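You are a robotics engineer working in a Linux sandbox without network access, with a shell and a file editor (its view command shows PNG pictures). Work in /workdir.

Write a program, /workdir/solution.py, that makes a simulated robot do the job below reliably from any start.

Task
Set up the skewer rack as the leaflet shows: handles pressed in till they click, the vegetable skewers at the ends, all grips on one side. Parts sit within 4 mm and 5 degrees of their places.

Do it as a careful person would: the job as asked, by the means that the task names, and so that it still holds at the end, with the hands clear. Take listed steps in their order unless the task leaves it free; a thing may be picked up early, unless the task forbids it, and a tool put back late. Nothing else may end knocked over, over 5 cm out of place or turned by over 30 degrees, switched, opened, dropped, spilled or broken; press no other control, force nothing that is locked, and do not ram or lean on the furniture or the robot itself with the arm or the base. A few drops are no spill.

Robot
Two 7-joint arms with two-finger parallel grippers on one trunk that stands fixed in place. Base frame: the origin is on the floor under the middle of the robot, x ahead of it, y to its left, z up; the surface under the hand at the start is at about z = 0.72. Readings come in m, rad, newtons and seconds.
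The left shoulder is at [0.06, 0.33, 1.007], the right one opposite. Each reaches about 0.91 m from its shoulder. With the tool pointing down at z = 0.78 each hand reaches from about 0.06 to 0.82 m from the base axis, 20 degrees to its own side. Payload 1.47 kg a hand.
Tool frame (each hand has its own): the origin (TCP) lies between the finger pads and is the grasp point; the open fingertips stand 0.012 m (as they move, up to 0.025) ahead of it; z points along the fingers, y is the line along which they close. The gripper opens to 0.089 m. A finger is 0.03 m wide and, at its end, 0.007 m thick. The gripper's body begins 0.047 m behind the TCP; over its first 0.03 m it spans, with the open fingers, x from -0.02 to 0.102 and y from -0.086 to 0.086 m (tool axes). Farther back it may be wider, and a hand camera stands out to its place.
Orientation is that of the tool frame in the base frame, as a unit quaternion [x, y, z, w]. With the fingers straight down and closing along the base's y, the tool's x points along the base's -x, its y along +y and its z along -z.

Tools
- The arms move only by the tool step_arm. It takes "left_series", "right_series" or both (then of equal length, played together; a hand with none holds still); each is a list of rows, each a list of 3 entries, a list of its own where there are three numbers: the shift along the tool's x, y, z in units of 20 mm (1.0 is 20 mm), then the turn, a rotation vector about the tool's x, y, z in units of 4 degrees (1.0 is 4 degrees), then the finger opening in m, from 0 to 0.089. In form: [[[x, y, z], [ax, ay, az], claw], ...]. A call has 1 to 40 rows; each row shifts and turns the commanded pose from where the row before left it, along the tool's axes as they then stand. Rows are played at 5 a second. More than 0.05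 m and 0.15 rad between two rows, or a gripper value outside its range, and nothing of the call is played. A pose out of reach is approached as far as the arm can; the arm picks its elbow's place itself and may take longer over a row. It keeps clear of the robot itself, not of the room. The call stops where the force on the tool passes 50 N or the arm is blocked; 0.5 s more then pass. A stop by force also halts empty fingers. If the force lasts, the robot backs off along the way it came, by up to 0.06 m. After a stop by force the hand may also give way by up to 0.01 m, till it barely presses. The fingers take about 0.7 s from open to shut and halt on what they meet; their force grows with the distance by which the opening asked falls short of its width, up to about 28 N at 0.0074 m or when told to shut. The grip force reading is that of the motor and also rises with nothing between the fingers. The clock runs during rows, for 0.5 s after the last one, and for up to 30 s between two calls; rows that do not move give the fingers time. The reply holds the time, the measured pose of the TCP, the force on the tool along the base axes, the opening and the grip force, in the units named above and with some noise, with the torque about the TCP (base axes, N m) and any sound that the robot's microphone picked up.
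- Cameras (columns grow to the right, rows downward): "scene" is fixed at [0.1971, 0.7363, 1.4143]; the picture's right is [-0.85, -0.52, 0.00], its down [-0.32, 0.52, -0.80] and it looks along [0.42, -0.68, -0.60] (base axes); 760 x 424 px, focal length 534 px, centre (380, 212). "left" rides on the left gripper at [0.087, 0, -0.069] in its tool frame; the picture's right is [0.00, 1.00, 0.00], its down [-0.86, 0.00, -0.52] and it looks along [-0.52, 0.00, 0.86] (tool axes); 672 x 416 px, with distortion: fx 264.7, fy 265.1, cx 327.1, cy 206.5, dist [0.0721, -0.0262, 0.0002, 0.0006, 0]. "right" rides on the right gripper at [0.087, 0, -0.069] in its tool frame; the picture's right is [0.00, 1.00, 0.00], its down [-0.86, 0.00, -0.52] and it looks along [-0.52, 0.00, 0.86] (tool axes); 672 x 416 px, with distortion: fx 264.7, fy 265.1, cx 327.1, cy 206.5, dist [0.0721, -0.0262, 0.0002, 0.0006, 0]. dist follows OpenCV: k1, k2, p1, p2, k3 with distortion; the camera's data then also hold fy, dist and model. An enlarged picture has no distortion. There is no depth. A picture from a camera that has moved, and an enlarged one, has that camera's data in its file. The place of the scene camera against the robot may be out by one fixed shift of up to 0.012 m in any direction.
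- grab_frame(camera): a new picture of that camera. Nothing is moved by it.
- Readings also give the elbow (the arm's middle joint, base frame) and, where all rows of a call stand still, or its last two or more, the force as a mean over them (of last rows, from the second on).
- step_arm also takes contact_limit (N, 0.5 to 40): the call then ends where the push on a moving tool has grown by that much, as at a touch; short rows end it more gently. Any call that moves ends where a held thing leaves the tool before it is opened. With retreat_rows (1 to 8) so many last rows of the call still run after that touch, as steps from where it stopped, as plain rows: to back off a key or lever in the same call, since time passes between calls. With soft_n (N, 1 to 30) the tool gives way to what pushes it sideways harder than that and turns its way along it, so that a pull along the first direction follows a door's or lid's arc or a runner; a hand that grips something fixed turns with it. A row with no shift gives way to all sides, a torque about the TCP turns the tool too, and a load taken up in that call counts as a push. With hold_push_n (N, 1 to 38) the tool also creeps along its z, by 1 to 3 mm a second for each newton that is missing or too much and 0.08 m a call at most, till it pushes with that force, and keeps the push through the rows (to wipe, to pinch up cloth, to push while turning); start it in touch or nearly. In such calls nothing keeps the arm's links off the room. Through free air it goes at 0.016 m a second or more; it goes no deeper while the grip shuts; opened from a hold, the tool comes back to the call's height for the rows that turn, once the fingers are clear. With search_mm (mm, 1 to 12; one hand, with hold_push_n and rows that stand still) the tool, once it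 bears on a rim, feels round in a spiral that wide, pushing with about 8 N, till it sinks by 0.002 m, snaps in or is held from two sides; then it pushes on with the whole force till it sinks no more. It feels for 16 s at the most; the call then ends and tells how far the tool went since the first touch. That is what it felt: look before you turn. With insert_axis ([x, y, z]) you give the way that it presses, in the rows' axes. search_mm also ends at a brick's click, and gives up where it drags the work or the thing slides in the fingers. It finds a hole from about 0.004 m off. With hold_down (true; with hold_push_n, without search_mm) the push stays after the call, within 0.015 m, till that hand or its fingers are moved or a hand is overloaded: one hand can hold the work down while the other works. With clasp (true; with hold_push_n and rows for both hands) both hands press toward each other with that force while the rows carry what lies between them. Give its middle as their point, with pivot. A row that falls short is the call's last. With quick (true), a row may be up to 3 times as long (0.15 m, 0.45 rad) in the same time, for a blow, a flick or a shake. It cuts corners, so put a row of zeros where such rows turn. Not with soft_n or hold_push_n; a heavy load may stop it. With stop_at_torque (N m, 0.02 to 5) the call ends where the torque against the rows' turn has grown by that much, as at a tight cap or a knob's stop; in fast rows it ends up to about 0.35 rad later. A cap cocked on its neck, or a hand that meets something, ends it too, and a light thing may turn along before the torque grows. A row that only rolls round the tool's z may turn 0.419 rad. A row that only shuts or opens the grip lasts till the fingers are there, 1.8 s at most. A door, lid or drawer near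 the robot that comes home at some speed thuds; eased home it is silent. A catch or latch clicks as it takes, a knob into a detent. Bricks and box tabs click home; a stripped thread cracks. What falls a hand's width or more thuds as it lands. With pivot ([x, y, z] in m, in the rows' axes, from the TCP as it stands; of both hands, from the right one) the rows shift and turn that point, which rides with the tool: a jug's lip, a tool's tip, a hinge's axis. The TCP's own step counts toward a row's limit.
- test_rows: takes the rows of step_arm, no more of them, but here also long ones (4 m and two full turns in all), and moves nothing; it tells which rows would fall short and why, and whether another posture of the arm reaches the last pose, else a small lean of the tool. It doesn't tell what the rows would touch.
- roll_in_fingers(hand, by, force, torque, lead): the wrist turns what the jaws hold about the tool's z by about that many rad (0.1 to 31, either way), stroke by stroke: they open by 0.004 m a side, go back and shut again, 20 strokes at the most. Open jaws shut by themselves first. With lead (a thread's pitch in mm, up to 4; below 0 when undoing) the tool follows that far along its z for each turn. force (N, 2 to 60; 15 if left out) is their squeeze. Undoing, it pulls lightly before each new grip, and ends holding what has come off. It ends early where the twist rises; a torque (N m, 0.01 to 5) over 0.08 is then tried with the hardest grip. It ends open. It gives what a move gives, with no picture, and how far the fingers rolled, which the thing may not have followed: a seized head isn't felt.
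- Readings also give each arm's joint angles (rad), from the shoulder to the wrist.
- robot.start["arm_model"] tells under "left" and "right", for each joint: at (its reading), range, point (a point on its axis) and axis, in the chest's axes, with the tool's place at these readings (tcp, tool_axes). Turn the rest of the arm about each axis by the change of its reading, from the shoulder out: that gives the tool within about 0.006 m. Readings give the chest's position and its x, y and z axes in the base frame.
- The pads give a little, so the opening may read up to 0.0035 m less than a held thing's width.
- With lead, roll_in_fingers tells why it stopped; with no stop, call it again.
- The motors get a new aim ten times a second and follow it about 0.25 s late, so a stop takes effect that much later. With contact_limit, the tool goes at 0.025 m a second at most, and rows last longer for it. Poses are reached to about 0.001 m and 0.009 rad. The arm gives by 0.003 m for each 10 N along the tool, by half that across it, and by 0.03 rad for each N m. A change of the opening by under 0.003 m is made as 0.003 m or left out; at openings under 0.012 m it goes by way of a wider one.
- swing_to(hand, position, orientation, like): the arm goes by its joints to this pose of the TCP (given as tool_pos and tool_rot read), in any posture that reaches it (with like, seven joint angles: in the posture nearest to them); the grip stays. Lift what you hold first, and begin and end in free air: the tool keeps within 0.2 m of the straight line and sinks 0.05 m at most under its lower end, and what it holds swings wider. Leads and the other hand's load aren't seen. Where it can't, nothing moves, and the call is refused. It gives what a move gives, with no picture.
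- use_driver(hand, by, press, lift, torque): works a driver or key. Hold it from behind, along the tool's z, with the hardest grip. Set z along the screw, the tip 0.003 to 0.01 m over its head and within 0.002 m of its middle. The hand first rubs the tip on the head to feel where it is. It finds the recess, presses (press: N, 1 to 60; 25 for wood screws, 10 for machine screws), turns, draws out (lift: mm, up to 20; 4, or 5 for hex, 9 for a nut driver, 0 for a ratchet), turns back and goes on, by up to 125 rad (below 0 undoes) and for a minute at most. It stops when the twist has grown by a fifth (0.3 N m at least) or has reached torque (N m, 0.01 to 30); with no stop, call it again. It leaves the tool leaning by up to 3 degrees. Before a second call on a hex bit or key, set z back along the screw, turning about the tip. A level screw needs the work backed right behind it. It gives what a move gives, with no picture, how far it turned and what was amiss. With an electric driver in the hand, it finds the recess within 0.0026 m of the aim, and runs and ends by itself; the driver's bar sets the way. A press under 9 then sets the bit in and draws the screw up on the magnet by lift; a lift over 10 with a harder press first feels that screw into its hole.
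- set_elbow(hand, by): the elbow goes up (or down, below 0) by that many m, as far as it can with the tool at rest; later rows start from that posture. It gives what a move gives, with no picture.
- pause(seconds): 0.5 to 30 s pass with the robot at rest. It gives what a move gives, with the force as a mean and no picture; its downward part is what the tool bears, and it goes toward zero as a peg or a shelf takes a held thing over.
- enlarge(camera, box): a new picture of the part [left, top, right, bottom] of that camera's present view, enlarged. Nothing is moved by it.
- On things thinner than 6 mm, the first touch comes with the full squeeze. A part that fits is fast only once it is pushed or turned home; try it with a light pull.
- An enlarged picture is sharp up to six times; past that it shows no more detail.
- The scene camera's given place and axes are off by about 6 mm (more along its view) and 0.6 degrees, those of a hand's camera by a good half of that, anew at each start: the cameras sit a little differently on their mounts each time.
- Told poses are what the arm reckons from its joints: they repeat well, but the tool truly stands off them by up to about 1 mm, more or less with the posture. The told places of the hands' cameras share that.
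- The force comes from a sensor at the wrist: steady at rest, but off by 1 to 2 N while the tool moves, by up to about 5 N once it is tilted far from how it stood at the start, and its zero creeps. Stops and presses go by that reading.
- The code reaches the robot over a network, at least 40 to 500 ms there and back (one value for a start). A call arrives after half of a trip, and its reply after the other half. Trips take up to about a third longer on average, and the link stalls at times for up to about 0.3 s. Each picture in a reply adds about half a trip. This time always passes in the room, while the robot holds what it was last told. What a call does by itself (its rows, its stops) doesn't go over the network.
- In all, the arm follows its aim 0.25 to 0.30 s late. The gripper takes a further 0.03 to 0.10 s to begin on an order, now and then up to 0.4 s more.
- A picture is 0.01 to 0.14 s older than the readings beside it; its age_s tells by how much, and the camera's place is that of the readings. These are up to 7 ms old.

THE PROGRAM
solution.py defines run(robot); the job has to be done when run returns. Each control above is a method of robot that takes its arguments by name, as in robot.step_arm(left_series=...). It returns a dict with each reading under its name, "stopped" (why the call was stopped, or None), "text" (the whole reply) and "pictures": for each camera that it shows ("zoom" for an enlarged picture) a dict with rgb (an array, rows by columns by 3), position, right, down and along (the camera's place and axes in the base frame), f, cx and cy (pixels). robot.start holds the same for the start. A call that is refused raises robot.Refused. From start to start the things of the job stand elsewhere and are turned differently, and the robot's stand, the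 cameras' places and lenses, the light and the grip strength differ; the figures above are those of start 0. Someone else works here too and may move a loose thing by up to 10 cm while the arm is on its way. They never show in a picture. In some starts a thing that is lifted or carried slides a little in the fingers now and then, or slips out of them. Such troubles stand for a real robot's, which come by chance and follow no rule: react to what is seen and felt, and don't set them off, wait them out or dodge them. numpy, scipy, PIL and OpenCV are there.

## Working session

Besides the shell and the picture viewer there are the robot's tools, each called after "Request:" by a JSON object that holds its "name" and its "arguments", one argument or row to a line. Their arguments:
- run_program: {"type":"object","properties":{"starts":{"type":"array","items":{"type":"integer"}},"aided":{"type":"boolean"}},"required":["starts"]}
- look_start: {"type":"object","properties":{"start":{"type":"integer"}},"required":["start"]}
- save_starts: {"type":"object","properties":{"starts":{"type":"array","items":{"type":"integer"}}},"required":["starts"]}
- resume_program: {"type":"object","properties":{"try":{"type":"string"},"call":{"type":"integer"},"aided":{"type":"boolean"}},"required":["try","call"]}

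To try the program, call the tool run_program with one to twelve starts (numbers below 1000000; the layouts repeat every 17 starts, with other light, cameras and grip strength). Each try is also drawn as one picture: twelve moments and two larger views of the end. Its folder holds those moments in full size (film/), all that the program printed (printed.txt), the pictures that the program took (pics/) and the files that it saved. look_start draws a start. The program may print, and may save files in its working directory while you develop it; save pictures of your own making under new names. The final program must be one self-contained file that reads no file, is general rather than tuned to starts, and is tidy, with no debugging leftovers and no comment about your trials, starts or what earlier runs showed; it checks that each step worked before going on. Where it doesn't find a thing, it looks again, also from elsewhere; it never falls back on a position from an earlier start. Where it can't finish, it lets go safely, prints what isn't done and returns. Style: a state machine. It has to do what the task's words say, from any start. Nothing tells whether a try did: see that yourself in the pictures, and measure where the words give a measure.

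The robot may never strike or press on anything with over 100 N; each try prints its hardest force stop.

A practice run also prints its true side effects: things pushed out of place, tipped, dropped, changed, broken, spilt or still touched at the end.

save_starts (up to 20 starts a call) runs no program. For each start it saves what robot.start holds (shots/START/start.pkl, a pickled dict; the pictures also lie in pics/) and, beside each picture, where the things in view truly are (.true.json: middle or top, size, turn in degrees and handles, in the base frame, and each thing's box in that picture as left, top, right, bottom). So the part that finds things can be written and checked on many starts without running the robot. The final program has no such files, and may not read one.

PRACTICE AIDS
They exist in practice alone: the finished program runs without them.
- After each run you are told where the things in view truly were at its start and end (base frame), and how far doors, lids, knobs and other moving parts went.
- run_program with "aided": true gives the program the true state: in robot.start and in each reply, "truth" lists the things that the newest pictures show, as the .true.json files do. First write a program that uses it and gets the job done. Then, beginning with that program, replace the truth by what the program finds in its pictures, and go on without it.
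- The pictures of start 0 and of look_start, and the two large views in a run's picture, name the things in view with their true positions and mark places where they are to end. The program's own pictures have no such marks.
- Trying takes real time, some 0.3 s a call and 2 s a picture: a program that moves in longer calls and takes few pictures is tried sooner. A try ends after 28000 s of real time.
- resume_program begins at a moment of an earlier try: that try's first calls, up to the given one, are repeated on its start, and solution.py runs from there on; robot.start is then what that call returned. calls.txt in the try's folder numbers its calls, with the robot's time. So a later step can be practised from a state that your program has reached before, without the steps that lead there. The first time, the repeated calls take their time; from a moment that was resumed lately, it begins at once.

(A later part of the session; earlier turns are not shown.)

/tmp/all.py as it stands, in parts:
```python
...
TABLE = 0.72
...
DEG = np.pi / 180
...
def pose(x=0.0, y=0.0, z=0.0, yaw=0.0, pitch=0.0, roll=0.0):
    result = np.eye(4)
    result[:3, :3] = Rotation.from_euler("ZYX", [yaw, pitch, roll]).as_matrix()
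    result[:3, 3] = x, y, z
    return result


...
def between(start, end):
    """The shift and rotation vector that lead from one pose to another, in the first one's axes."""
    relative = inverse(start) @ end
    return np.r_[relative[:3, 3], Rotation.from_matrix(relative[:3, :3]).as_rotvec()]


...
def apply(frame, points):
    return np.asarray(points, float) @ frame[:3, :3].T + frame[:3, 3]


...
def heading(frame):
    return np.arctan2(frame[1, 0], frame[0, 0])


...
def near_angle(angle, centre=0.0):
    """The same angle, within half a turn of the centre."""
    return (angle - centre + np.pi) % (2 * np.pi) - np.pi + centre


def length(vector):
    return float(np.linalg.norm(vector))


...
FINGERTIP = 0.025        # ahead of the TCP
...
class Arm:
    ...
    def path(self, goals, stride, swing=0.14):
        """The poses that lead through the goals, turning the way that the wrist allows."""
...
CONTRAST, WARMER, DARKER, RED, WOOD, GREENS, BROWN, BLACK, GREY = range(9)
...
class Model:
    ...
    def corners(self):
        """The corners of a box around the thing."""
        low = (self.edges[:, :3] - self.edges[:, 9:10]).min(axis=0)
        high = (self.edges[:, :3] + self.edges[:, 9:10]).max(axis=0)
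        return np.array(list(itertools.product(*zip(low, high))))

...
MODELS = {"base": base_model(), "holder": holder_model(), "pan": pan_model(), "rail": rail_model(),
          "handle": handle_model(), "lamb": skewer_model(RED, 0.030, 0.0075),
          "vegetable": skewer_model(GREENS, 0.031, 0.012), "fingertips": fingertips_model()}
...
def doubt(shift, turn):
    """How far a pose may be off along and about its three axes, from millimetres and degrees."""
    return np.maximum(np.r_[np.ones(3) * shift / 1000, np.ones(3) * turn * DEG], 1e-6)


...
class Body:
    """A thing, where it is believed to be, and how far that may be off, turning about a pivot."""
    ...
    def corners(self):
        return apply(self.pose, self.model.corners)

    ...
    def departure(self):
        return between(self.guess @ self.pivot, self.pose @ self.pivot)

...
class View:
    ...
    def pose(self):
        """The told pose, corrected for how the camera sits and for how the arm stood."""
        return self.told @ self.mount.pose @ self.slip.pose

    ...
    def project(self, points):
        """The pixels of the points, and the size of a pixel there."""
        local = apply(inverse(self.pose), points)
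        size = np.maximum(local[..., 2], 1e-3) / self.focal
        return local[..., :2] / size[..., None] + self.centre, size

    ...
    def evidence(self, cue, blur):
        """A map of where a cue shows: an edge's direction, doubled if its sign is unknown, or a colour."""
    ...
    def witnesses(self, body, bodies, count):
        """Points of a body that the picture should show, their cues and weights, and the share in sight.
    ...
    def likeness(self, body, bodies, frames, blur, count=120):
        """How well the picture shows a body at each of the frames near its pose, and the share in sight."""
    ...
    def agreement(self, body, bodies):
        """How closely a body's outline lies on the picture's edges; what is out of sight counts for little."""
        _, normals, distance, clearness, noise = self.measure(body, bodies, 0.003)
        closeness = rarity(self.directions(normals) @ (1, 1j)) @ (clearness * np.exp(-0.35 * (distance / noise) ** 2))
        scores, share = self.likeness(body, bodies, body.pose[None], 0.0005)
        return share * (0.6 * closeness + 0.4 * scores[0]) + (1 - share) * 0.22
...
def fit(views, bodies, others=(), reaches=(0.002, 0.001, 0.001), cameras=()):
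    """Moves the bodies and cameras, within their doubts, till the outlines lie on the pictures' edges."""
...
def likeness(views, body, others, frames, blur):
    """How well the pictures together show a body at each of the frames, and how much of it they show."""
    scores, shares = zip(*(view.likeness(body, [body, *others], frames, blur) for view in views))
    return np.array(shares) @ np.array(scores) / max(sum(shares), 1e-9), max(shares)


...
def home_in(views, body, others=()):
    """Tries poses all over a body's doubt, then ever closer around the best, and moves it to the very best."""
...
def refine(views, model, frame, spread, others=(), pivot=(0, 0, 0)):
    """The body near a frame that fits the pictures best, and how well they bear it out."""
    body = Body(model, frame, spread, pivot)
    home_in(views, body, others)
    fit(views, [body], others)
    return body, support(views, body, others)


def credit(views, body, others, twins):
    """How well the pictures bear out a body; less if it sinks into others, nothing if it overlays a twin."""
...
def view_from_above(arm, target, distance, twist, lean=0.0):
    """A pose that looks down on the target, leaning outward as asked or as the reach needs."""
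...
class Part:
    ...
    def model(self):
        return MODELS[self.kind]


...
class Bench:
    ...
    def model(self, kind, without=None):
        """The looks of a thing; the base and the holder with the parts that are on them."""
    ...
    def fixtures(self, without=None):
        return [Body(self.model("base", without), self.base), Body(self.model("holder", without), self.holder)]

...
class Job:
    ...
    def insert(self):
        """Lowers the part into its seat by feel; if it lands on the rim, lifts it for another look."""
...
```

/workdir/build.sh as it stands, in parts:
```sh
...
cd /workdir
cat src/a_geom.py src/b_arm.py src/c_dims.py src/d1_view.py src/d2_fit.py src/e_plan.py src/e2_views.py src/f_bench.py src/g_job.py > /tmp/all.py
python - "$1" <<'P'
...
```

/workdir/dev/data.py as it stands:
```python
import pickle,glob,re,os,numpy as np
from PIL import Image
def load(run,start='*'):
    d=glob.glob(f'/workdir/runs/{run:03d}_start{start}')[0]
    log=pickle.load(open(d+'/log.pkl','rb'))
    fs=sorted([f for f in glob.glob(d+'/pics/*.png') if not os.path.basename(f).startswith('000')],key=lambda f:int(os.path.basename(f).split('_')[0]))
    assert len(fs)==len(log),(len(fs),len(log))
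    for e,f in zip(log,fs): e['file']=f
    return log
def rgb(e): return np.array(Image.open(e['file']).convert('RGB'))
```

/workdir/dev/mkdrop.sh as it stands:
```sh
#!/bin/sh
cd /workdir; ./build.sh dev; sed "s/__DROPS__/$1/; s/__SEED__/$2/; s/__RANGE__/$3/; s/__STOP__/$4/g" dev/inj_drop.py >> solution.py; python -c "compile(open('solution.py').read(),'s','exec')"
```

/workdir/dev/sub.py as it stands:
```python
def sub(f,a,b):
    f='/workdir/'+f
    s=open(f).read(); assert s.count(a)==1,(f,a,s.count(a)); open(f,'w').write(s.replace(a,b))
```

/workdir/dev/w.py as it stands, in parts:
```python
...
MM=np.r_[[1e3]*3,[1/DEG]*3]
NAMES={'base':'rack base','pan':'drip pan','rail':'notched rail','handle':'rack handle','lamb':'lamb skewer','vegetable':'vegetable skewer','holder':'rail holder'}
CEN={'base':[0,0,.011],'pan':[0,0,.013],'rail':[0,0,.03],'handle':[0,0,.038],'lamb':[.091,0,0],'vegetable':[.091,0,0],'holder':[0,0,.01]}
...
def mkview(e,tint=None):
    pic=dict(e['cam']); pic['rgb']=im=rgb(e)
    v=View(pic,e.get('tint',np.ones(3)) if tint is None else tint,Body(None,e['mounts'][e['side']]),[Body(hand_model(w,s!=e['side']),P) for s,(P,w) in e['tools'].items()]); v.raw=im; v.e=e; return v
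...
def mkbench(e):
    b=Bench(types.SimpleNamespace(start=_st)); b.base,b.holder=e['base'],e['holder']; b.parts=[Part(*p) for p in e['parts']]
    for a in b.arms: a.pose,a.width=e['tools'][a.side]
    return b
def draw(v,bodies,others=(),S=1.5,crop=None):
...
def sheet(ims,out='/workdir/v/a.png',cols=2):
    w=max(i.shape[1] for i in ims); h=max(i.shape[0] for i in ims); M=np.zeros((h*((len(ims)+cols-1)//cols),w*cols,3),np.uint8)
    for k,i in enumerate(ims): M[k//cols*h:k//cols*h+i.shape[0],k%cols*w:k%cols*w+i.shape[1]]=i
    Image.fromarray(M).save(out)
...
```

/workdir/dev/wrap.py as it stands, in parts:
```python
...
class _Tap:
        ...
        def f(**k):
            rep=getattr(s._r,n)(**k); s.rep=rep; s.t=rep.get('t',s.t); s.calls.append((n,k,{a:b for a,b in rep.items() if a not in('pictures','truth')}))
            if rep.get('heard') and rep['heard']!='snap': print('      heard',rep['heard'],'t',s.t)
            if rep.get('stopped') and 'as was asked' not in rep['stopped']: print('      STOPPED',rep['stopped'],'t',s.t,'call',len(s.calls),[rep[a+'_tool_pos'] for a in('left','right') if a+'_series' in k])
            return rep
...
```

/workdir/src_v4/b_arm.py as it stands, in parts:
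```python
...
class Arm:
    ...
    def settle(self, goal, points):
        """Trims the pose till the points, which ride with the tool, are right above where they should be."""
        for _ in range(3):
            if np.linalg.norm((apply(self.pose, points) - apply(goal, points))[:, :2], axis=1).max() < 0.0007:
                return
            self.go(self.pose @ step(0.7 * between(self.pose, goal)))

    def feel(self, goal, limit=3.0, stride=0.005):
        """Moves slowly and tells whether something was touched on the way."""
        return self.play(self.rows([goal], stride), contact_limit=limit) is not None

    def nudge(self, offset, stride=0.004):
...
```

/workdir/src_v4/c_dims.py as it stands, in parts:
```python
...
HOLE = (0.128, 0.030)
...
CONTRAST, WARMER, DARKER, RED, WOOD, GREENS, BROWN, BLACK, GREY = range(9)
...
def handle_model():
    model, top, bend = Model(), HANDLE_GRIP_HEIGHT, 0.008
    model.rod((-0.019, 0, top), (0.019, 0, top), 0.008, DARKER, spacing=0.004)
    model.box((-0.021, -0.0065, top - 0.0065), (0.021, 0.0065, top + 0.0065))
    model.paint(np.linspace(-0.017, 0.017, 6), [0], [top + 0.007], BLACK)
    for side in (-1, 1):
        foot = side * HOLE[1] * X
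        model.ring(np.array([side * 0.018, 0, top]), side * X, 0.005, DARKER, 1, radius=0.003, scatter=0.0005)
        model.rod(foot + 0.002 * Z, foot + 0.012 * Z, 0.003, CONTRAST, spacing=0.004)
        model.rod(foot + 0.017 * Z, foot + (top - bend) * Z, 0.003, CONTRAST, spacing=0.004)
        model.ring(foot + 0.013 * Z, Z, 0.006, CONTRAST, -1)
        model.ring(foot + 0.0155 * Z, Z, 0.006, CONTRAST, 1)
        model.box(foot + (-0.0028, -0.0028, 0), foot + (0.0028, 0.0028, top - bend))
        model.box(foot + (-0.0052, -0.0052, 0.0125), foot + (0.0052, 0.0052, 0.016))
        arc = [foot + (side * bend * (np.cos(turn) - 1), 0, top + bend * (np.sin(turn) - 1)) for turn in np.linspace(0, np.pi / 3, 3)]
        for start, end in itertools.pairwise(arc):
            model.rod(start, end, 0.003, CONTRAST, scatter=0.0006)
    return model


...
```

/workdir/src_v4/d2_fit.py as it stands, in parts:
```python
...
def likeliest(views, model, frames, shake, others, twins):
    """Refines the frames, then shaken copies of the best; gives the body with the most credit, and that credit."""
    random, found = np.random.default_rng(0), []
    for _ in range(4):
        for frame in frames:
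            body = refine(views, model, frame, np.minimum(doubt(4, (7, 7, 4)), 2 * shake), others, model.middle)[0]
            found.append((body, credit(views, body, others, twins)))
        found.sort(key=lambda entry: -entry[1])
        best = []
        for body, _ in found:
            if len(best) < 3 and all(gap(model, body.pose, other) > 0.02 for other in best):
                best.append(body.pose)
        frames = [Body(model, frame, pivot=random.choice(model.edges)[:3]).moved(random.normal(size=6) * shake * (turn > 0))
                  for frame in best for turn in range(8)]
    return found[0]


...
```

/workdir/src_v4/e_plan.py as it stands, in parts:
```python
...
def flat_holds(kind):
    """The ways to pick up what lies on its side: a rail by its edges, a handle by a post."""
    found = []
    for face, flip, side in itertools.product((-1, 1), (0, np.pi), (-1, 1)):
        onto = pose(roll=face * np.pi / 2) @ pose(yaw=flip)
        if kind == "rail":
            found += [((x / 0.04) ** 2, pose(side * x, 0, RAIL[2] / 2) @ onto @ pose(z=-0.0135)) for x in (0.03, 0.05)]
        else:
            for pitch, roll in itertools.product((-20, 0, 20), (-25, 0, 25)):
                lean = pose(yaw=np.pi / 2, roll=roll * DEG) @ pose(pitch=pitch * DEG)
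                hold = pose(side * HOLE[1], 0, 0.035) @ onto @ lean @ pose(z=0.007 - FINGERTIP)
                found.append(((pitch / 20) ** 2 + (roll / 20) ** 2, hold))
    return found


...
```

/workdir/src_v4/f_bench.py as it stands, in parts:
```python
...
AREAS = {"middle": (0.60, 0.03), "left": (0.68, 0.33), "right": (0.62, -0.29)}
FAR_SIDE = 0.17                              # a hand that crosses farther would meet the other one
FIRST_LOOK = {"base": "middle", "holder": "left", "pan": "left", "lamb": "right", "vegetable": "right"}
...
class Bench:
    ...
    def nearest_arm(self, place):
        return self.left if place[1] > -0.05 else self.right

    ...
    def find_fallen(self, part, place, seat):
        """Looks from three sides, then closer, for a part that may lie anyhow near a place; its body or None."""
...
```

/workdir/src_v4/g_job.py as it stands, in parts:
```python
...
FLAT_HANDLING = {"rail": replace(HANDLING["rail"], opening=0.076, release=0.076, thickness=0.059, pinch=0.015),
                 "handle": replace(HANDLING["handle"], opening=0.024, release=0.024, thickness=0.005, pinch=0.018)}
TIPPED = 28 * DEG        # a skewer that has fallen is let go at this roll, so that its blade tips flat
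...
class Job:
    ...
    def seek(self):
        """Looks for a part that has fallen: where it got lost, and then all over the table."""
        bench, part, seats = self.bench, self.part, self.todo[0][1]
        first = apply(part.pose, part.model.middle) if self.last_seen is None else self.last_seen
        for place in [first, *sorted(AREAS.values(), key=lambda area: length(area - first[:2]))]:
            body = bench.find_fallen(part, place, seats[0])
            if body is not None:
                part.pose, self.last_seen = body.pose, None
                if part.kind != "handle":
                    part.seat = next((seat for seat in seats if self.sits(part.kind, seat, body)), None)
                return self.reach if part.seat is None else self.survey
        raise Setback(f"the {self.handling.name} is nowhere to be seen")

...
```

View /workdir/v/a.png

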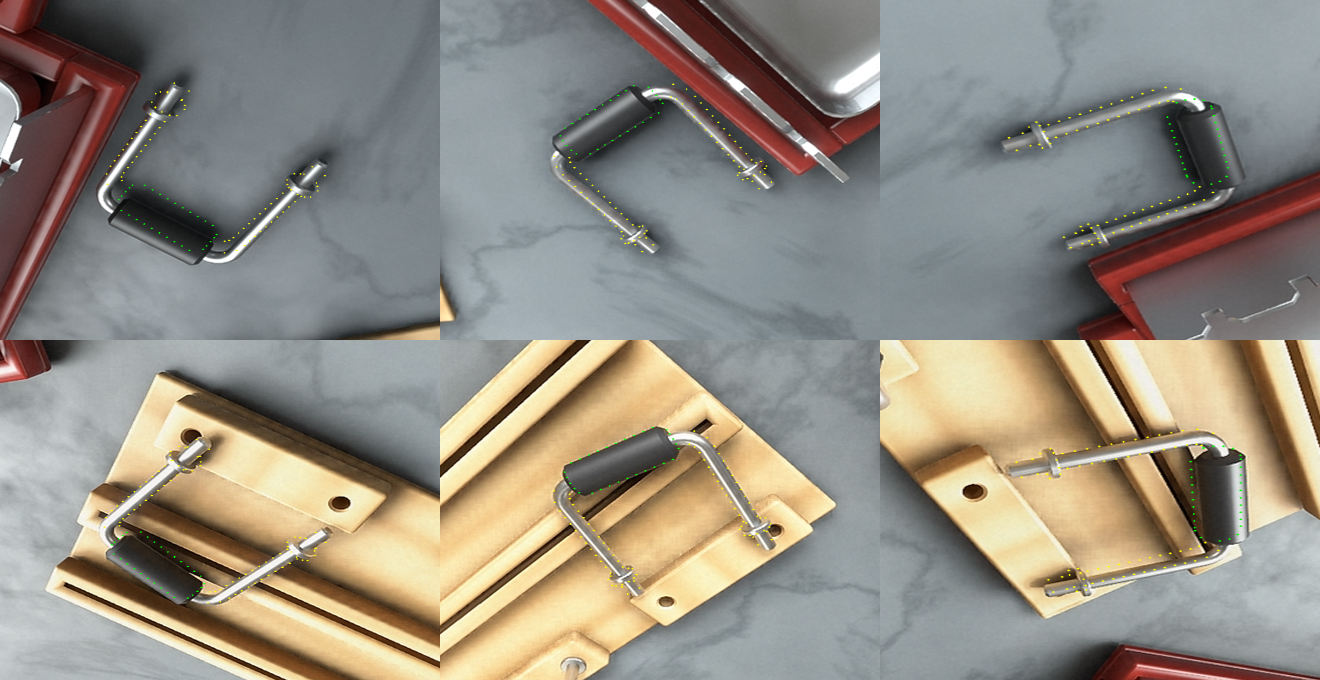

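```bash
cd /workdir; cat > /tmp/t.py <<'E'
import sys; sys.path.insert(0,'/workdir/dev')
from w import *
ims=[]; M=MODELS['handle']
for s,i,yaw in ((55,47,-170),(54,47,147)):
    L=load(25,s); P=L[i+5]['found']; V=[mkview(e) for e in L[i:i+6]]; b=mkbench(L[i]); fx=b.fixtures()
    t=min((t for e in L[i:i+6] for t in e['truth'] if 'rack handle' in t['name']),key=lambda t:length(apply(P,CEN['handle'])-t['centre']))
    y=heading(P)+near_angle(2*(np.radians(t['yaw']+90)-heading(P)))/2; sg=np.sign(P[2,1])
    Q=pose(*t['centre'],y,0,sg*88*DEG)@pose(z=-0.038); body=Body(M,Q)
    print(s,'credit %.2f'%credit(V,body,fx,[]),[round(float(v.agreement(body,fx)),2) for v in V], between(np.eye(4),V[0].mount.pose)*MM)
    for v in V:
        bb,sc=refine([v],M,Q,doubt((4,0.3,4),(0.3,2,0.3)),fx,M.middle); print('   ',bb.departure()*MM,round(sc,2),v.e['tools']['left'][0][:3,3].round(3).tolist(),v.e['cam'].get('age_s'))
    for v in V[3:]: ims.append(cv2.resize(draw(v,[body],S=2.0,crop=apply(P,M.corners*1.5-0.5*M.middle)),(440,340)))
sheet(ims,cols=3)
E
python /tmp/t.py; head -14 runs/025_start55/out.txt | cut -c1-150; grep -h "fingers left" runs/025_start57/out.txt
```

```text
55 credit 0.50 [0.38, 0.55, 0.54, 0.39, 0.55, 0.57] [-1.7 -1.8  0.1  0.   0.2  0.1]
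    [-1.7 -0.  -6.2  0.   0.1 -0. ] 0.57 [0.399, 0.205, 0.962] 0.016
    [-0.   0.  -0.8 -0.  -0.5 -0. ] 0.62 [0.533, 0.206, 0.983] 0.043
    [-0.8  0.  -0.7  0.  -0.1  0. ] 0.63 [0.417, 0.271, 0.963] 0.023
    [ 0.  -0.  -5.5  0.  -0.3  0. ] 0.5 [0.356, 0.144, 0.919] 0.028
    [ 0.1  0.  -7.4 -0.  -0.7  0. ] 0.51 [0.42, 0.122, 0.927] 0.031
    [ 0.1 -0.  -6.3  0.  -0.4  0. ] 0.55 [0.369, 0.167, 0.918] 0.035
54 credit 0.35 [0.33, 0.33, 0.42, 0.34, 0.32, 0.36] [ 4.1 -1.7 -3.7 -0.2 -0.2 -0.3]
    [ 6.8 -0.1  5.5 -0.  -0.6  0. ] 0.55 [0.482, 0.13, 0.964] 0.032
    [ 1.5 -0.  -1.6  0.  -0.3  0. ] 0.67 [0.614, 0.115, 0.981] 0.038
    [ 1.  -0.   4.3  0.   0.   0. ] 0.58 [0.506, 0.194, 0.964] 0.031
    [ 2.1 -0.   5.8  0.  -0.2 -0. ] 0.53 [0.637, 0.175, 0.914] 0.048
    [ 1.6 -0.  -1.   0.  -0.4  0. ] 0.63 [0.718, 0.169, 0.926] 0.051
    [ 1.8  0.   4.3  0.  -0.3  0. ] 0.54 [0.644, 0.201, 0.914] 0.057
  calibrate t=0 call 0 
    fingers left [0.74] [-1.5 -1.9  0.1] tint [ 94.3 101.2 104.5]
    fingers right [0.73] [ 6.4 -0.3  1.2] tint [ 98.9 100.7 100.4]
survey t=20 call 12 
    #6 search base [0.83, 0.82, 0.83, 0.51] ['err [-0.1  0.3 -1.7] yaw -0.6 tilt 0.9/0']
    #7 track base [0.84] err [ 0.1 -0.6 -0.2] yaw -0.5 tilt 0.4/0
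    #8 track base [0.87] err [0.5 0.8 0.2] yaw -0.5 tilt 0.2/0
    #9 track base [0.86] err [-0.5  0.1 -0.3] yaw -0.6 tilt 0.7/0
    #10 track base [0.84] err [-0.2  2.2 -0.1] yaw -0.6 tilt 0.4/0
    #11 track base [0.86] err [-0.4  1.1 -0.1] yaw -0.6 tilt 0.1/0
    #12 track base [0.81] err [-1.9  3.3 -1.1] yaw -0.5 tilt 0.9/0
    surveyed err [-0.4  0.9  0. ] yaw -0.6 tilt 0.0/0 slips [1.4, 1.1, 1.1, 1.4, 1.2, 1.2] sup 0.85
make_room t=59 call 28 
    #13 search holder [0.16, 0.66, 0.17, 0.13] ['err [ 0.1 -0.6  0.4] yaw -0.6 tilt 0.3/0']
    fingers left [0.74] [-5.8  1.3  5.5] tint [ 95.7 101.4 102.8]
```

View /workdir/v/a.png

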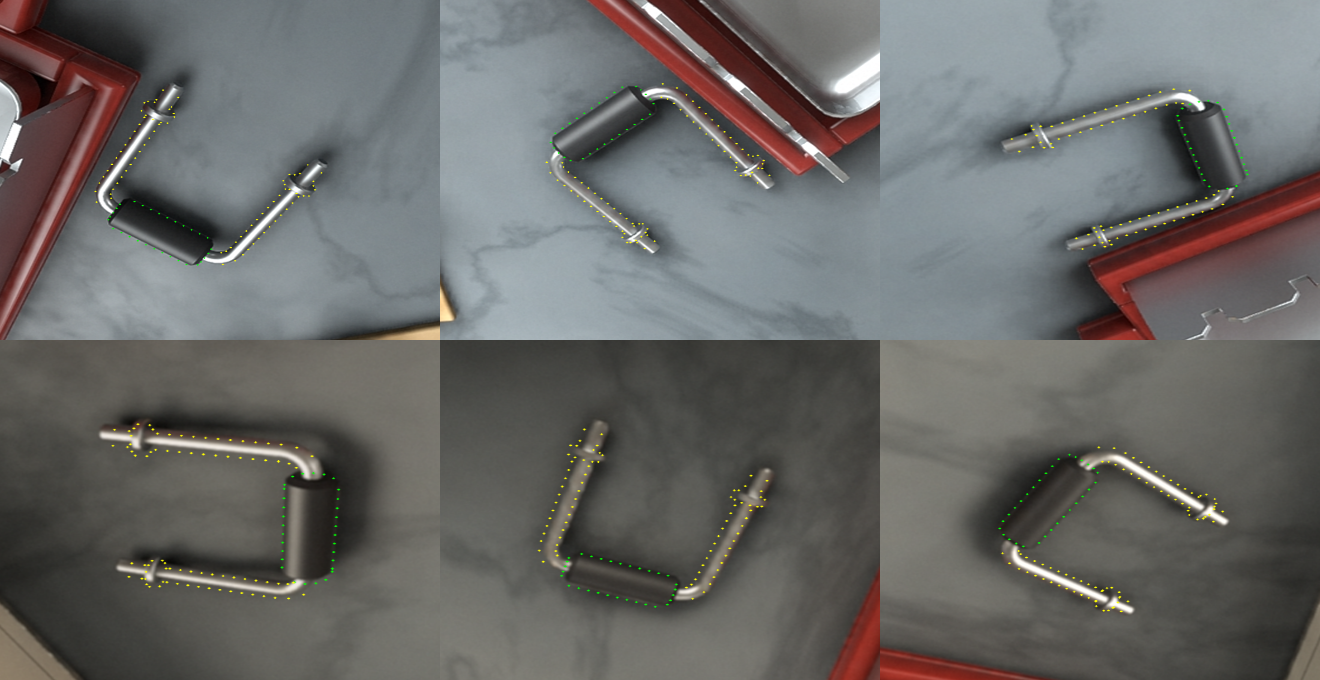

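```bash
cd /workdir; awk '/INJECTED/{f=1} f' runs/025_start55/out.txt | grep -v "track base\|search base\|surveyed\|^survey t\|^recover t\|track holder" | cut -c1-170 | sed -n 35,75p
```

```text
     left relay True hold [30. 18. 35.] [ 0. -1.  0.] tilt 3
  grasp t=873 call 270 
grasp: the fingers missed the handle
seek t=904 call 284 handle
    #97 likeliest 0.45 err [ 0.9  9.2 -9.1] yaw -0.8 tilt 107.9/88 cpu 355
    #100 likeliest 0.45 err [-0.8  1.  -7. ] yaw -1.0 tilt 84.7/88 cpu 385
  reach t=961 call 296 
     left relay True hold [-30.  18.  35.] [ 0. -1.  0.] tilt 5
  grasp t=998 call 298 
grasp: the fingers missed the handle
seek t=1030 call 313 handle
    #107 likeliest 0.46 err [ 1.5  8.7 -8.9] yaw -0.0 tilt 106.4/88 cpu 415
    #110 likeliest 0.43 err [ 1.1  6.  -7.9] yaw 0.3 tilt 97.8/88 cpu 446
  reach t=1088 call 325 
     left relay True hold [-30.  18.  35.] [ 0. -1.  0.] tilt 9
  grasp t=1125 call 327 
grasp: the fingers missed the handle
seek t=1155 call 341 handle
    #117 likeliest 0.48 err [-0.5  1.3 -6.6] yaw -0.6 tilt 86.0/88 cpu 474
    #120 likeliest 0.44 err [ 0.8  5.6 -7.2] yaw -0.1 tilt 95.3/88 cpu 504
  reach t=1212 call 353 
     left relay True hold [-30.   16.9  41.2] [-0.  -0.9 -0.3] tilt 26
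  grasp t=1250 call 355 
     width 0.006
  hand_over t=1261 call 360 
     width 0.0152
    #128 measure 0.53 moved [ 1.7  0.  -0.2 -0.3  0.2 -0.1] err [0.7 0.4 1.5] yaw 0.5 tilt 0.2/3 | base err [-0.  -0.1  0. ] yaw -0.6 
  insert t=1305 call 383 
     height 2.7 push [-0.8 -0.   0.2] -> press
  press t=1314 call 389 
     height 1.1 push [-2.7 -1.   2. ] -> let_go
approach t=1354 call 406 handle
     left hold pitch/roll [0. 0.] err [ 0.4 -0.4 -0.2] yaw 0.2 tilt 0.1/0
  grasp t=1360 call 410 
     width 0.0155
      heard thud, thud t 1376.5
carry: INJECTED u 0.61
    DROP handle from [0.458, 0.412, 0.727] tool [0.413, 0.102, 0.9] [([0.176, 0.227, 0.737], -87.0, 58), ([0.645, 0.061, 0.767], 15.0, 0)]
      heard thud, thud t 1393.9
seek t=1406 call 431 handle
    #143 likeliest 0.31 err [ -9.3 207.8 158.9] yaw -2.1 tilt 145.5/0 cpu 540
```

```bash
cd /workdir; cat > /tmp/ed.py <<'E'
import sys; sys.path.insert(0,'/workdir/dev')
from sub import sub
sub('src/c_dims.py','[0], [top + 0.007], BLACK)','[0], [top], BLACK)')
sub('src/e_plan.py','''            for pitch, roll in itertools.product((-20, 0, 20), (-25, 0, 25)):
                lean = pose(yaw=np.pi / 2, roll=roll * DEG) @ pose(pitch=pitch * DEG)
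                hold = pose(side * HOLE[1], 0, 0.035) @ onto @ lean @ pose(z=0.007 - FINGERTIP)
                found.append(((pitch / 20) ** 2 + (roll / 20) ** 2, hold))
''','''            for z, pitch, roll in itertools.product((0.035, 0.047), (-20, 0, 20), (-25, 0, 25)):
                lean = pose(yaw=np.pi / 2, roll=roll * DEG) @ pose(pitch=pitch * DEG)
                hold = pose(side * HOLE[1], 0, z) @ onto @ lean @ pose(z=0.007 - FINGERTIP)
                found.append(((pitch / 20) ** 2 + (roll / 20) ** 2 + 20 * z, hold))
''')
sub('src/g_job.py','opening=0.024, release=0.024, thickness=0.005','opening=0.018, release=0.024, thickness=0.005')
sub('src/g_job.py','''        for place in [first, *sorted(AREAS.values(), key=lambda area: length(area - first[:2]))]:
''','''        for place in [first, *sorted(ALL_OVER, key=lambda place: length(place - first[:2]))[:9]]:
''')
sub('src/f_bench.py','''FAR_SIDE = 0.17 ''','''ALL_OVER = list(itertools.product((0.35, 0.55, 0.75), (-0.42, -0.21, 0.0, 0.21, 0.42)))
FAR_SIDE = 0.17 ''')
E
python /tmp/ed.py; cat > /tmp/t.py <<'E'
import sys; sys.path.insert(0,'/workdir/dev')
from w import *
L=load(25,55); b=mkbench(L[47])
for p in ALL_OVER:
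    a=b.nearest_arm(p); r=[]
    for d in (0.33,0.27):
      for tw,le in ((-110, 20), (0, 0), (110, 20)):
        try: f=view_from_above(a,np.r_[p,TABLE+0.025],d,a.sign*tw*DEG,le*DEG); r.append('%.2f,%.2f,%.2f'%tuple(f[:3,3]))
        except Setback: r.append('X')
    print(p,a.side,*r)
M=MODELS['handle']
for s,i in ((55,47),(57,52),(54,47),(54,73),(61,68),(52,51)):
    L=load(25,s); V=[mkview(e) for e in L[i:i+6]]; b=mkbench(L[i]); part=[p for p in b.parts if p.kind=='handle' and p.slot is None and p.seat is None][0]
    it=iter(V); b.look_down=lambda *a,**k: next(it)
    body=b.find_fallen(part,L[i]['last_seen'],L[i]['seat'])
    if body is None: print(s,None); continue
    P=body.pose; t=min((t for e in L[i:i+6] for t in e['truth'] if 'rack handle' in t['name']),key=lambda t:length(apply(P,CEN['handle'])-t['centre']))
    print(s,(apply(P,CEN['handle'])-t['centre'])*1e3,'tilt %.0f/%d'%(np.degrees(np.arccos(P[2,2])),t['tilt']),'credit %.2f'%credit(V,body,b.fixtures(),[]),flush=True)
E
timeout 570 python /tmp/t.py
```

```text
(0.35, -0.42) right 0.31,-0.37,0.98 0.38,-0.43,0.98 0.29,-0.44,0.98 0.33,-0.40,0.93 0.36,-0.42,0.93 0.33,-0.43,0.93
(0.35, -0.21) right 0.29,-0.20,0.98 0.38,-0.20,0.98 0.31,-0.26,0.98 0.33,-0.21,0.93 0.36,-0.20,0.93 0.34,-0.23,0.93
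(0.35, 0.0) left 0.26,0.05,0.96 0.37,-0.03,0.98 0.31,0.09,0.96 0.30,0.04,0.91 0.36,-0.01,0.93 0.32,0.06,0.91
(0.35, 0.21) left 0.29,0.20,0.98 0.38,0.20,0.98 0.31,0.26,0.98 0.33,0.21,0.93 0.36,0.20,0.93 0.34,0.23,0.93
(0.35, 0.42) left 0.31,0.37,0.98 0.38,0.43,0.98 0.29,0.44,0.98 0.33,0.40,0.93 0.36,0.42,0.93 0.33,0.43,0.93
(0.55, -0.42) right 0.46,-0.37,0.96 0.59,-0.43,0.98 0.45,-0.44,0.96 0.49,-0.39,0.91 0.56,-0.42,0.93 0.48,-0.42,0.91
(0.55, -0.21) right 0.45,-0.20,0.96 0.59,-0.20,0.98 0.47,-0.27,0.96 0.48,-0.21,0.91 0.56,-0.21,0.93 0.49,-0.24,0.91
(0.55, 0.0) left 0.45,0.02,0.96 0.58,-0.02,0.98 0.49,0.08,0.96 0.49,0.03,0.91 0.56,-0.01,0.93 0.50,0.05,0.91
(0.55, 0.21) left 0.45,0.20,0.96 0.59,0.20,0.98 0.47,0.27,0.96 0.48,0.21,0.91 0.56,0.21,0.93 0.49,0.24,0.91
(0.55, 0.42) left 0.46,0.37,0.96 0.59,0.43,0.98 0.45,0.44,0.96 0.49,0.39,0.91 0.56,0.42,0.93 0.48,0.42,0.91
(0.75, -0.42) right 0.66,-0.37,0.96 0.74,-0.42,0.98 0.65,-0.44,0.96 0.69,-0.40,0.91 0.75,-0.42,0.93 0.68,-0.42,0.91
(0.75, -0.21) right 0.65,-0.19,0.96 0.74,-0.21,0.98 0.66,-0.26,0.96 0.68,-0.21,0.91 0.75,-0.21,0.93 0.69,-0.23,0.91
(0.75, 0.0) left 0.65,0.01,0.96 0.71,0.02,0.98 0.68,0.07,0.96 0.68,0.02,0.91 0.72,0.01,0.92 0.70,0.04,0.91
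(0.75, 0.21) left 0.65,0.19,0.96 0.74,0.21,0.98 0.66,0.26,0.96 0.68,0.21,0.91 0.75,0.21,0.93 0.69,0.23,0.91
(0.75, 0.42) left 0.66,0.37,0.96 0.74,0.42,0.98 0.65,0.44,0.96 0.69,0.40,0.91 0.75,0.42,0.93 0.68,0.42,0.91
55 [-7.2  0.5  7.1] tilt 96/88 credit 0.43
57 [0.6 0.1 0.6] tilt 86/86 credit 0.59
54 [ 0.  -1.8 -0.8] tilt 88/88 credit 0.52
54 [-0.2 -0.7 -0.2] tilt 88/88 credit 0.53
61 [-1.3  0.4  1.1] tilt 89/88 credit 0.56
52 [1.8 2.5 0.9] tilt 96/96 credit 0.58
```

```bash
cd /workdir; cat > /tmp/t.py <<'E'
import sys; sys.path.insert(0,'/workdir/dev')
from w import *
M=MODELS['handle']; s,i=55,47
L=load(25,s); P=L[i+5]['found']; V=[mkview(e) for e in L[i:i+6]]; b=mkbench(L[i]); fx=b.fixtures()
t=min((t for e in L[i:i+6] for t in e['truth'] if 'rack handle' in t['name']),key=lambda t:length(apply(P,CEN['handle'])-t['centre']))
y=heading(P)+near_angle(2*(np.radians(t['yaw']+90)-heading(P)))/2; sg=np.sign(P[2,1])
Q=pose(*t['centre'],y,0,sg*88*DEG)@pose(z=-0.038)
def rep(n,F):
    B=Body(M,F); print(n,(apply(F,CEN['handle'])-t['centre'])*1e3,'%.0f'%np.degrees(np.arccos(F[2,2])),[round(float(likeness(V,B,fx,F[None],bl)[0][0]),2) for bl in (0.003,0.002,0.001,0.0007)],'credit %.2f'%credit(V,B,fx,[]))
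rep('true',Q); rep('found',P)
B=Body(M,Q,doubt(4,(7,7,4)),M.middle); fit(V,[B],fx); rep('fit',B.pose)
B=Body(M,Q,doubt(4,(7,7,4)),M.middle); home_in(V,B,fx); rep('home',B.pose); fit(V,[B],fx); rep('home+fit',B.pose)
v=V[3]; pts,cues,w,sh=v.witnesses(Body(M,Q),[Body(M,Q)],120); print([(c,int((cues==c).sum()),round(float(abs(w[cues==c]).sum()),2)) for c in np.unique(cues)])
ims=[]
for v in V[3:]:
    uv=v.project(apply(Q,M.corners*1.5-0.5*M.middle))[0]; lo=np.clip(uv.min(0),0,None).astype(int); hi=uv.max(0).astype(int)
    for im in (v.rgb,np.dstack([v.evidence(BLACK,0)[...,0]]*3),np.dstack([np.linalg.norm(v.evidence(DARKER,0),axis=2)]*3)): ims.append(cv2.resize((np.clip(im,0,1)*255).astype(np.uint8)[lo[1]:hi[1],lo[0]:hi[0]],(400,300)))
sheet(ims,cols=3)
E
python /tmp/t.py
```

```text
true [0. 0. 0.] 88 [0.5, 0.55, 0.55, 0.56] credit 0.51
found [-7.1 -0.5  8.4] 98 [0.63, 0.61, 0.57, 0.55] credit 0.43
fit [-0.6 -0.1  0.1] 88 [0.52, 0.57, 0.58, 0.59] credit 0.57
home [-6.9 -1.2 -0.4] 84 [0.6, 0.61, 0.57, 0.55] credit 0.42
home+fit [-6.8 -1.2 -0.1] 85 [0.61, 0.61, 0.58, 0.56] credit 0.43
[(np.int64(0), 81, 0.71), (np.int64(2), 30, 0.29)]
```

View /workdir/v/a.png

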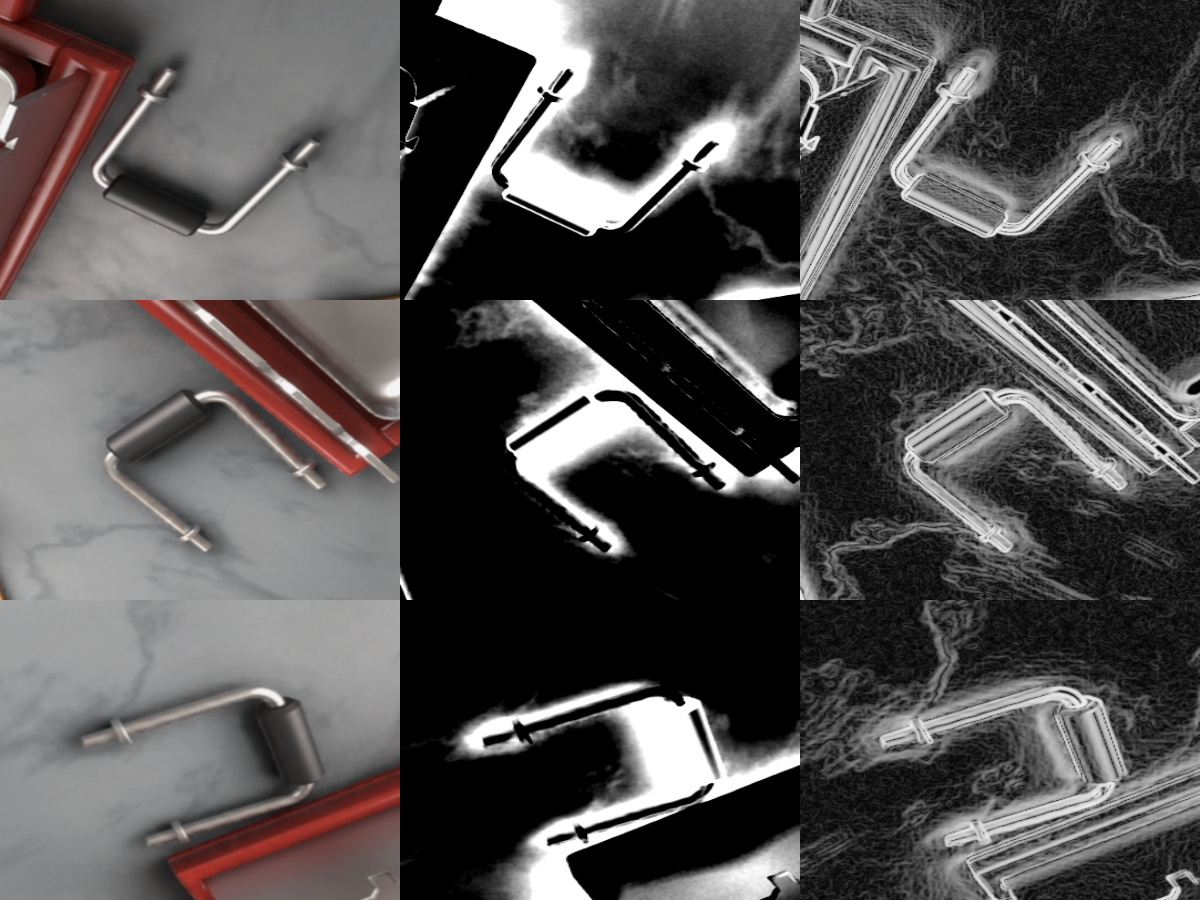

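```bash
cd /workdir; cat > /tmp/ed.py <<'E'
import sys; sys.path.insert(0,'/workdir/dev')
from sub import sub
sub('src/d2_fit.py','''    """Refines the frames, then shaken copies of the best; gives the body with the most credit, and that credit."""
    random, found = np.random.default_rng(0), []
    for _ in range(4):
        for frame in frames:
            body = refine(views, model, frame, np.minimum(doubt(4, (7, 7, 4)), 2 * shake), others, model.middle)[0]
''','''    """Refines the frames, then shaken copies of the best; gives the body with the most credit, and that credit.

    Shadows and highlights can mislead the coarse steps, so shifted copies get the fine fit alone.
    """
    random, found, spread = np.random.default_rng(0), [], np.minimum(doubt(4, (7, 7, 4)), 2 * shake)
    for _ in range(4):
        for frame in frames:
            body = refine(views, model, frame, spread, others, model.middle)[0]
''')
sub('src/d2_fit.py','''    return found[0]
''','''    for _ in range(3):
        frame = found[0][0].pose
        for axis, distance in itertools.product((X, Y, Z), (-0.008, -0.004, 0.004, 0.008)):
            body = Body(model, frame @ pose(*axis * distance), spread, model.middle)
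            fit(views, [body], others, (0.003, 0.003, 0.002, 0.001))
            found.append((body, credit(views, body, others, twins)))
        found.sort(key=lambda entry: -entry[1])
    return found[0]
''')
E
python /tmp/ed.py; cat > dev/e4.py <<'E'
import sys,time; sys.path.insert(0,'/workdir/dev')
from w import *
for a in sys.argv[1:]:
    run,s,i=map(int,a.split(':')); t0=time.process_time()
    L=load(run,s); V=[mkview(e) for e in L[i:i+6]]; b=mkbench(L[i]); k=L[i]['kind']; part=[p for p in b.parts if p.kind==k and p.fallen or p.kind==k and p.pose is not None and np.allclose(p.pose,L[i]['part'])][0]
    it=iter(V); b.look_down=lambda *a,**k: next(it)
    body=b.find_fallen(part,L[i]['last_seen'] if L[i]['last_seen'] is not None else apply(part.pose,part.model.middle),L[i]['seat'])
    if body is None: print(a,None); continue
    P=body.pose; t=min((t for e in L[i:i+6] for t in e['truth'] if NAMES[k] in t['name']),key=lambda t:length(apply(P,CEN[k])-t['centre']))
    print(a,(apply(P,CEN[k])-t['centre'])*1e3,'tilt %.0f/%d'%(np.degrees(np.arccos(P[2,2])),t['tilt']),'credit %.2f'%credit(V,body,b.fixtures(),[]),'cpu %.0f'%(time.process_time()-t0),flush=True)
E
(timeout 570 python dev/e4.py 25:55:47 25:55:57 25:55:67 25:57:52 > /tmp/o1 &  timeout 570 python dev/e4.py 25:55:97 25:57:72 25:54:47 25:52:51 > /tmp/o2; wait); cat /tmp/o1 /tmp/o2
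```

```text
25:55:47 [-0.3  1.5  5.8] tilt 99/88 credit 0.45 cpu 52
25:55:57 [-0.7 -0.1 -0.1] tilt 88/88 credit 0.57 cpu 52
25:55:67 [-0.1 -0.2  0. ] tilt 88/88 credit 0.59 cpu 56
25:57:52 [0.6 0.1 0.6] tilt 86/86 credit 0.59 cpu 51
25:55:97 [-0.5 -0.7  0.3] tilt 88/88 credit 0.57 cpu 51
25:57:72 [0.3 1.  1.3] tilt 112/112 credit 0.55 cpu 49
25:54:47 [ 0.1 -1.8 -0.8] tilt 88/88 credit 0.52 cpu 52
25:52:51 [1.8 2.4 0.9] tilt 96/96 credit 0.58 cpu 49
```

```bash
cd /workdir; cat > /tmp/ed.py <<'E'
import sys; sys.path.insert(0,'/workdir/dev')
from sub import sub
sub('src/d2_fit.py','''    for _ in range(3):
        frame = found[0][0].pose
        for axis, distance in itertools.product((X, Y, Z), (-0.008, -0.004, 0.004, 0.008)):
            body = Body(model, frame @ pose(*axis * distance), spread, model.middle)
''','''    moves = [pose(*axis * distance) for axis in (X, Y, Z) for distance in (-0.008, -0.004, 0.004, 0.008)]
    moves += [pose(*end, roll=roll * DEG) @ pose(*-end) for end in model.corners[[0, -1]] for roll in (-9, 9)]
    for _ in range(3):
        frame = found[0][0].pose
        for move in moves:
            body = Body(model, frame @ move, spread, model.middle)
''')
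sub('src/d2_fit.py','so shifted copies get','so moved copies get')
E
python /tmp/ed.py; (timeout 570 python dev/e4.py 25:55:47 25:55:77 > /tmp/o1 &  timeout 570 python dev/e4.py 25:55:87 25:55:107 > /tmp/o2; wait); cat /tmp/o1 /tmp/o2; dev/mkdrop.sh "dict(lamb=2,vegetable=1)" 2 "(0.1,0.8)" None
```

```text
25:55:47 [-0.6 -0.1  0.1] tilt 88/88 credit 0.57 cpu 56
25:55:77 [-0.7 -1.  -0.2] tilt 88/88 credit 0.59 cpu 58
25:55:87 [-0.9 -0.3  0. ] tilt 88/88 credit 0.58 cpu 55
25:55:107 [-0.7  0.   0.5] tilt 88/88 credit 0.56 cpu 57
1916 lines
```

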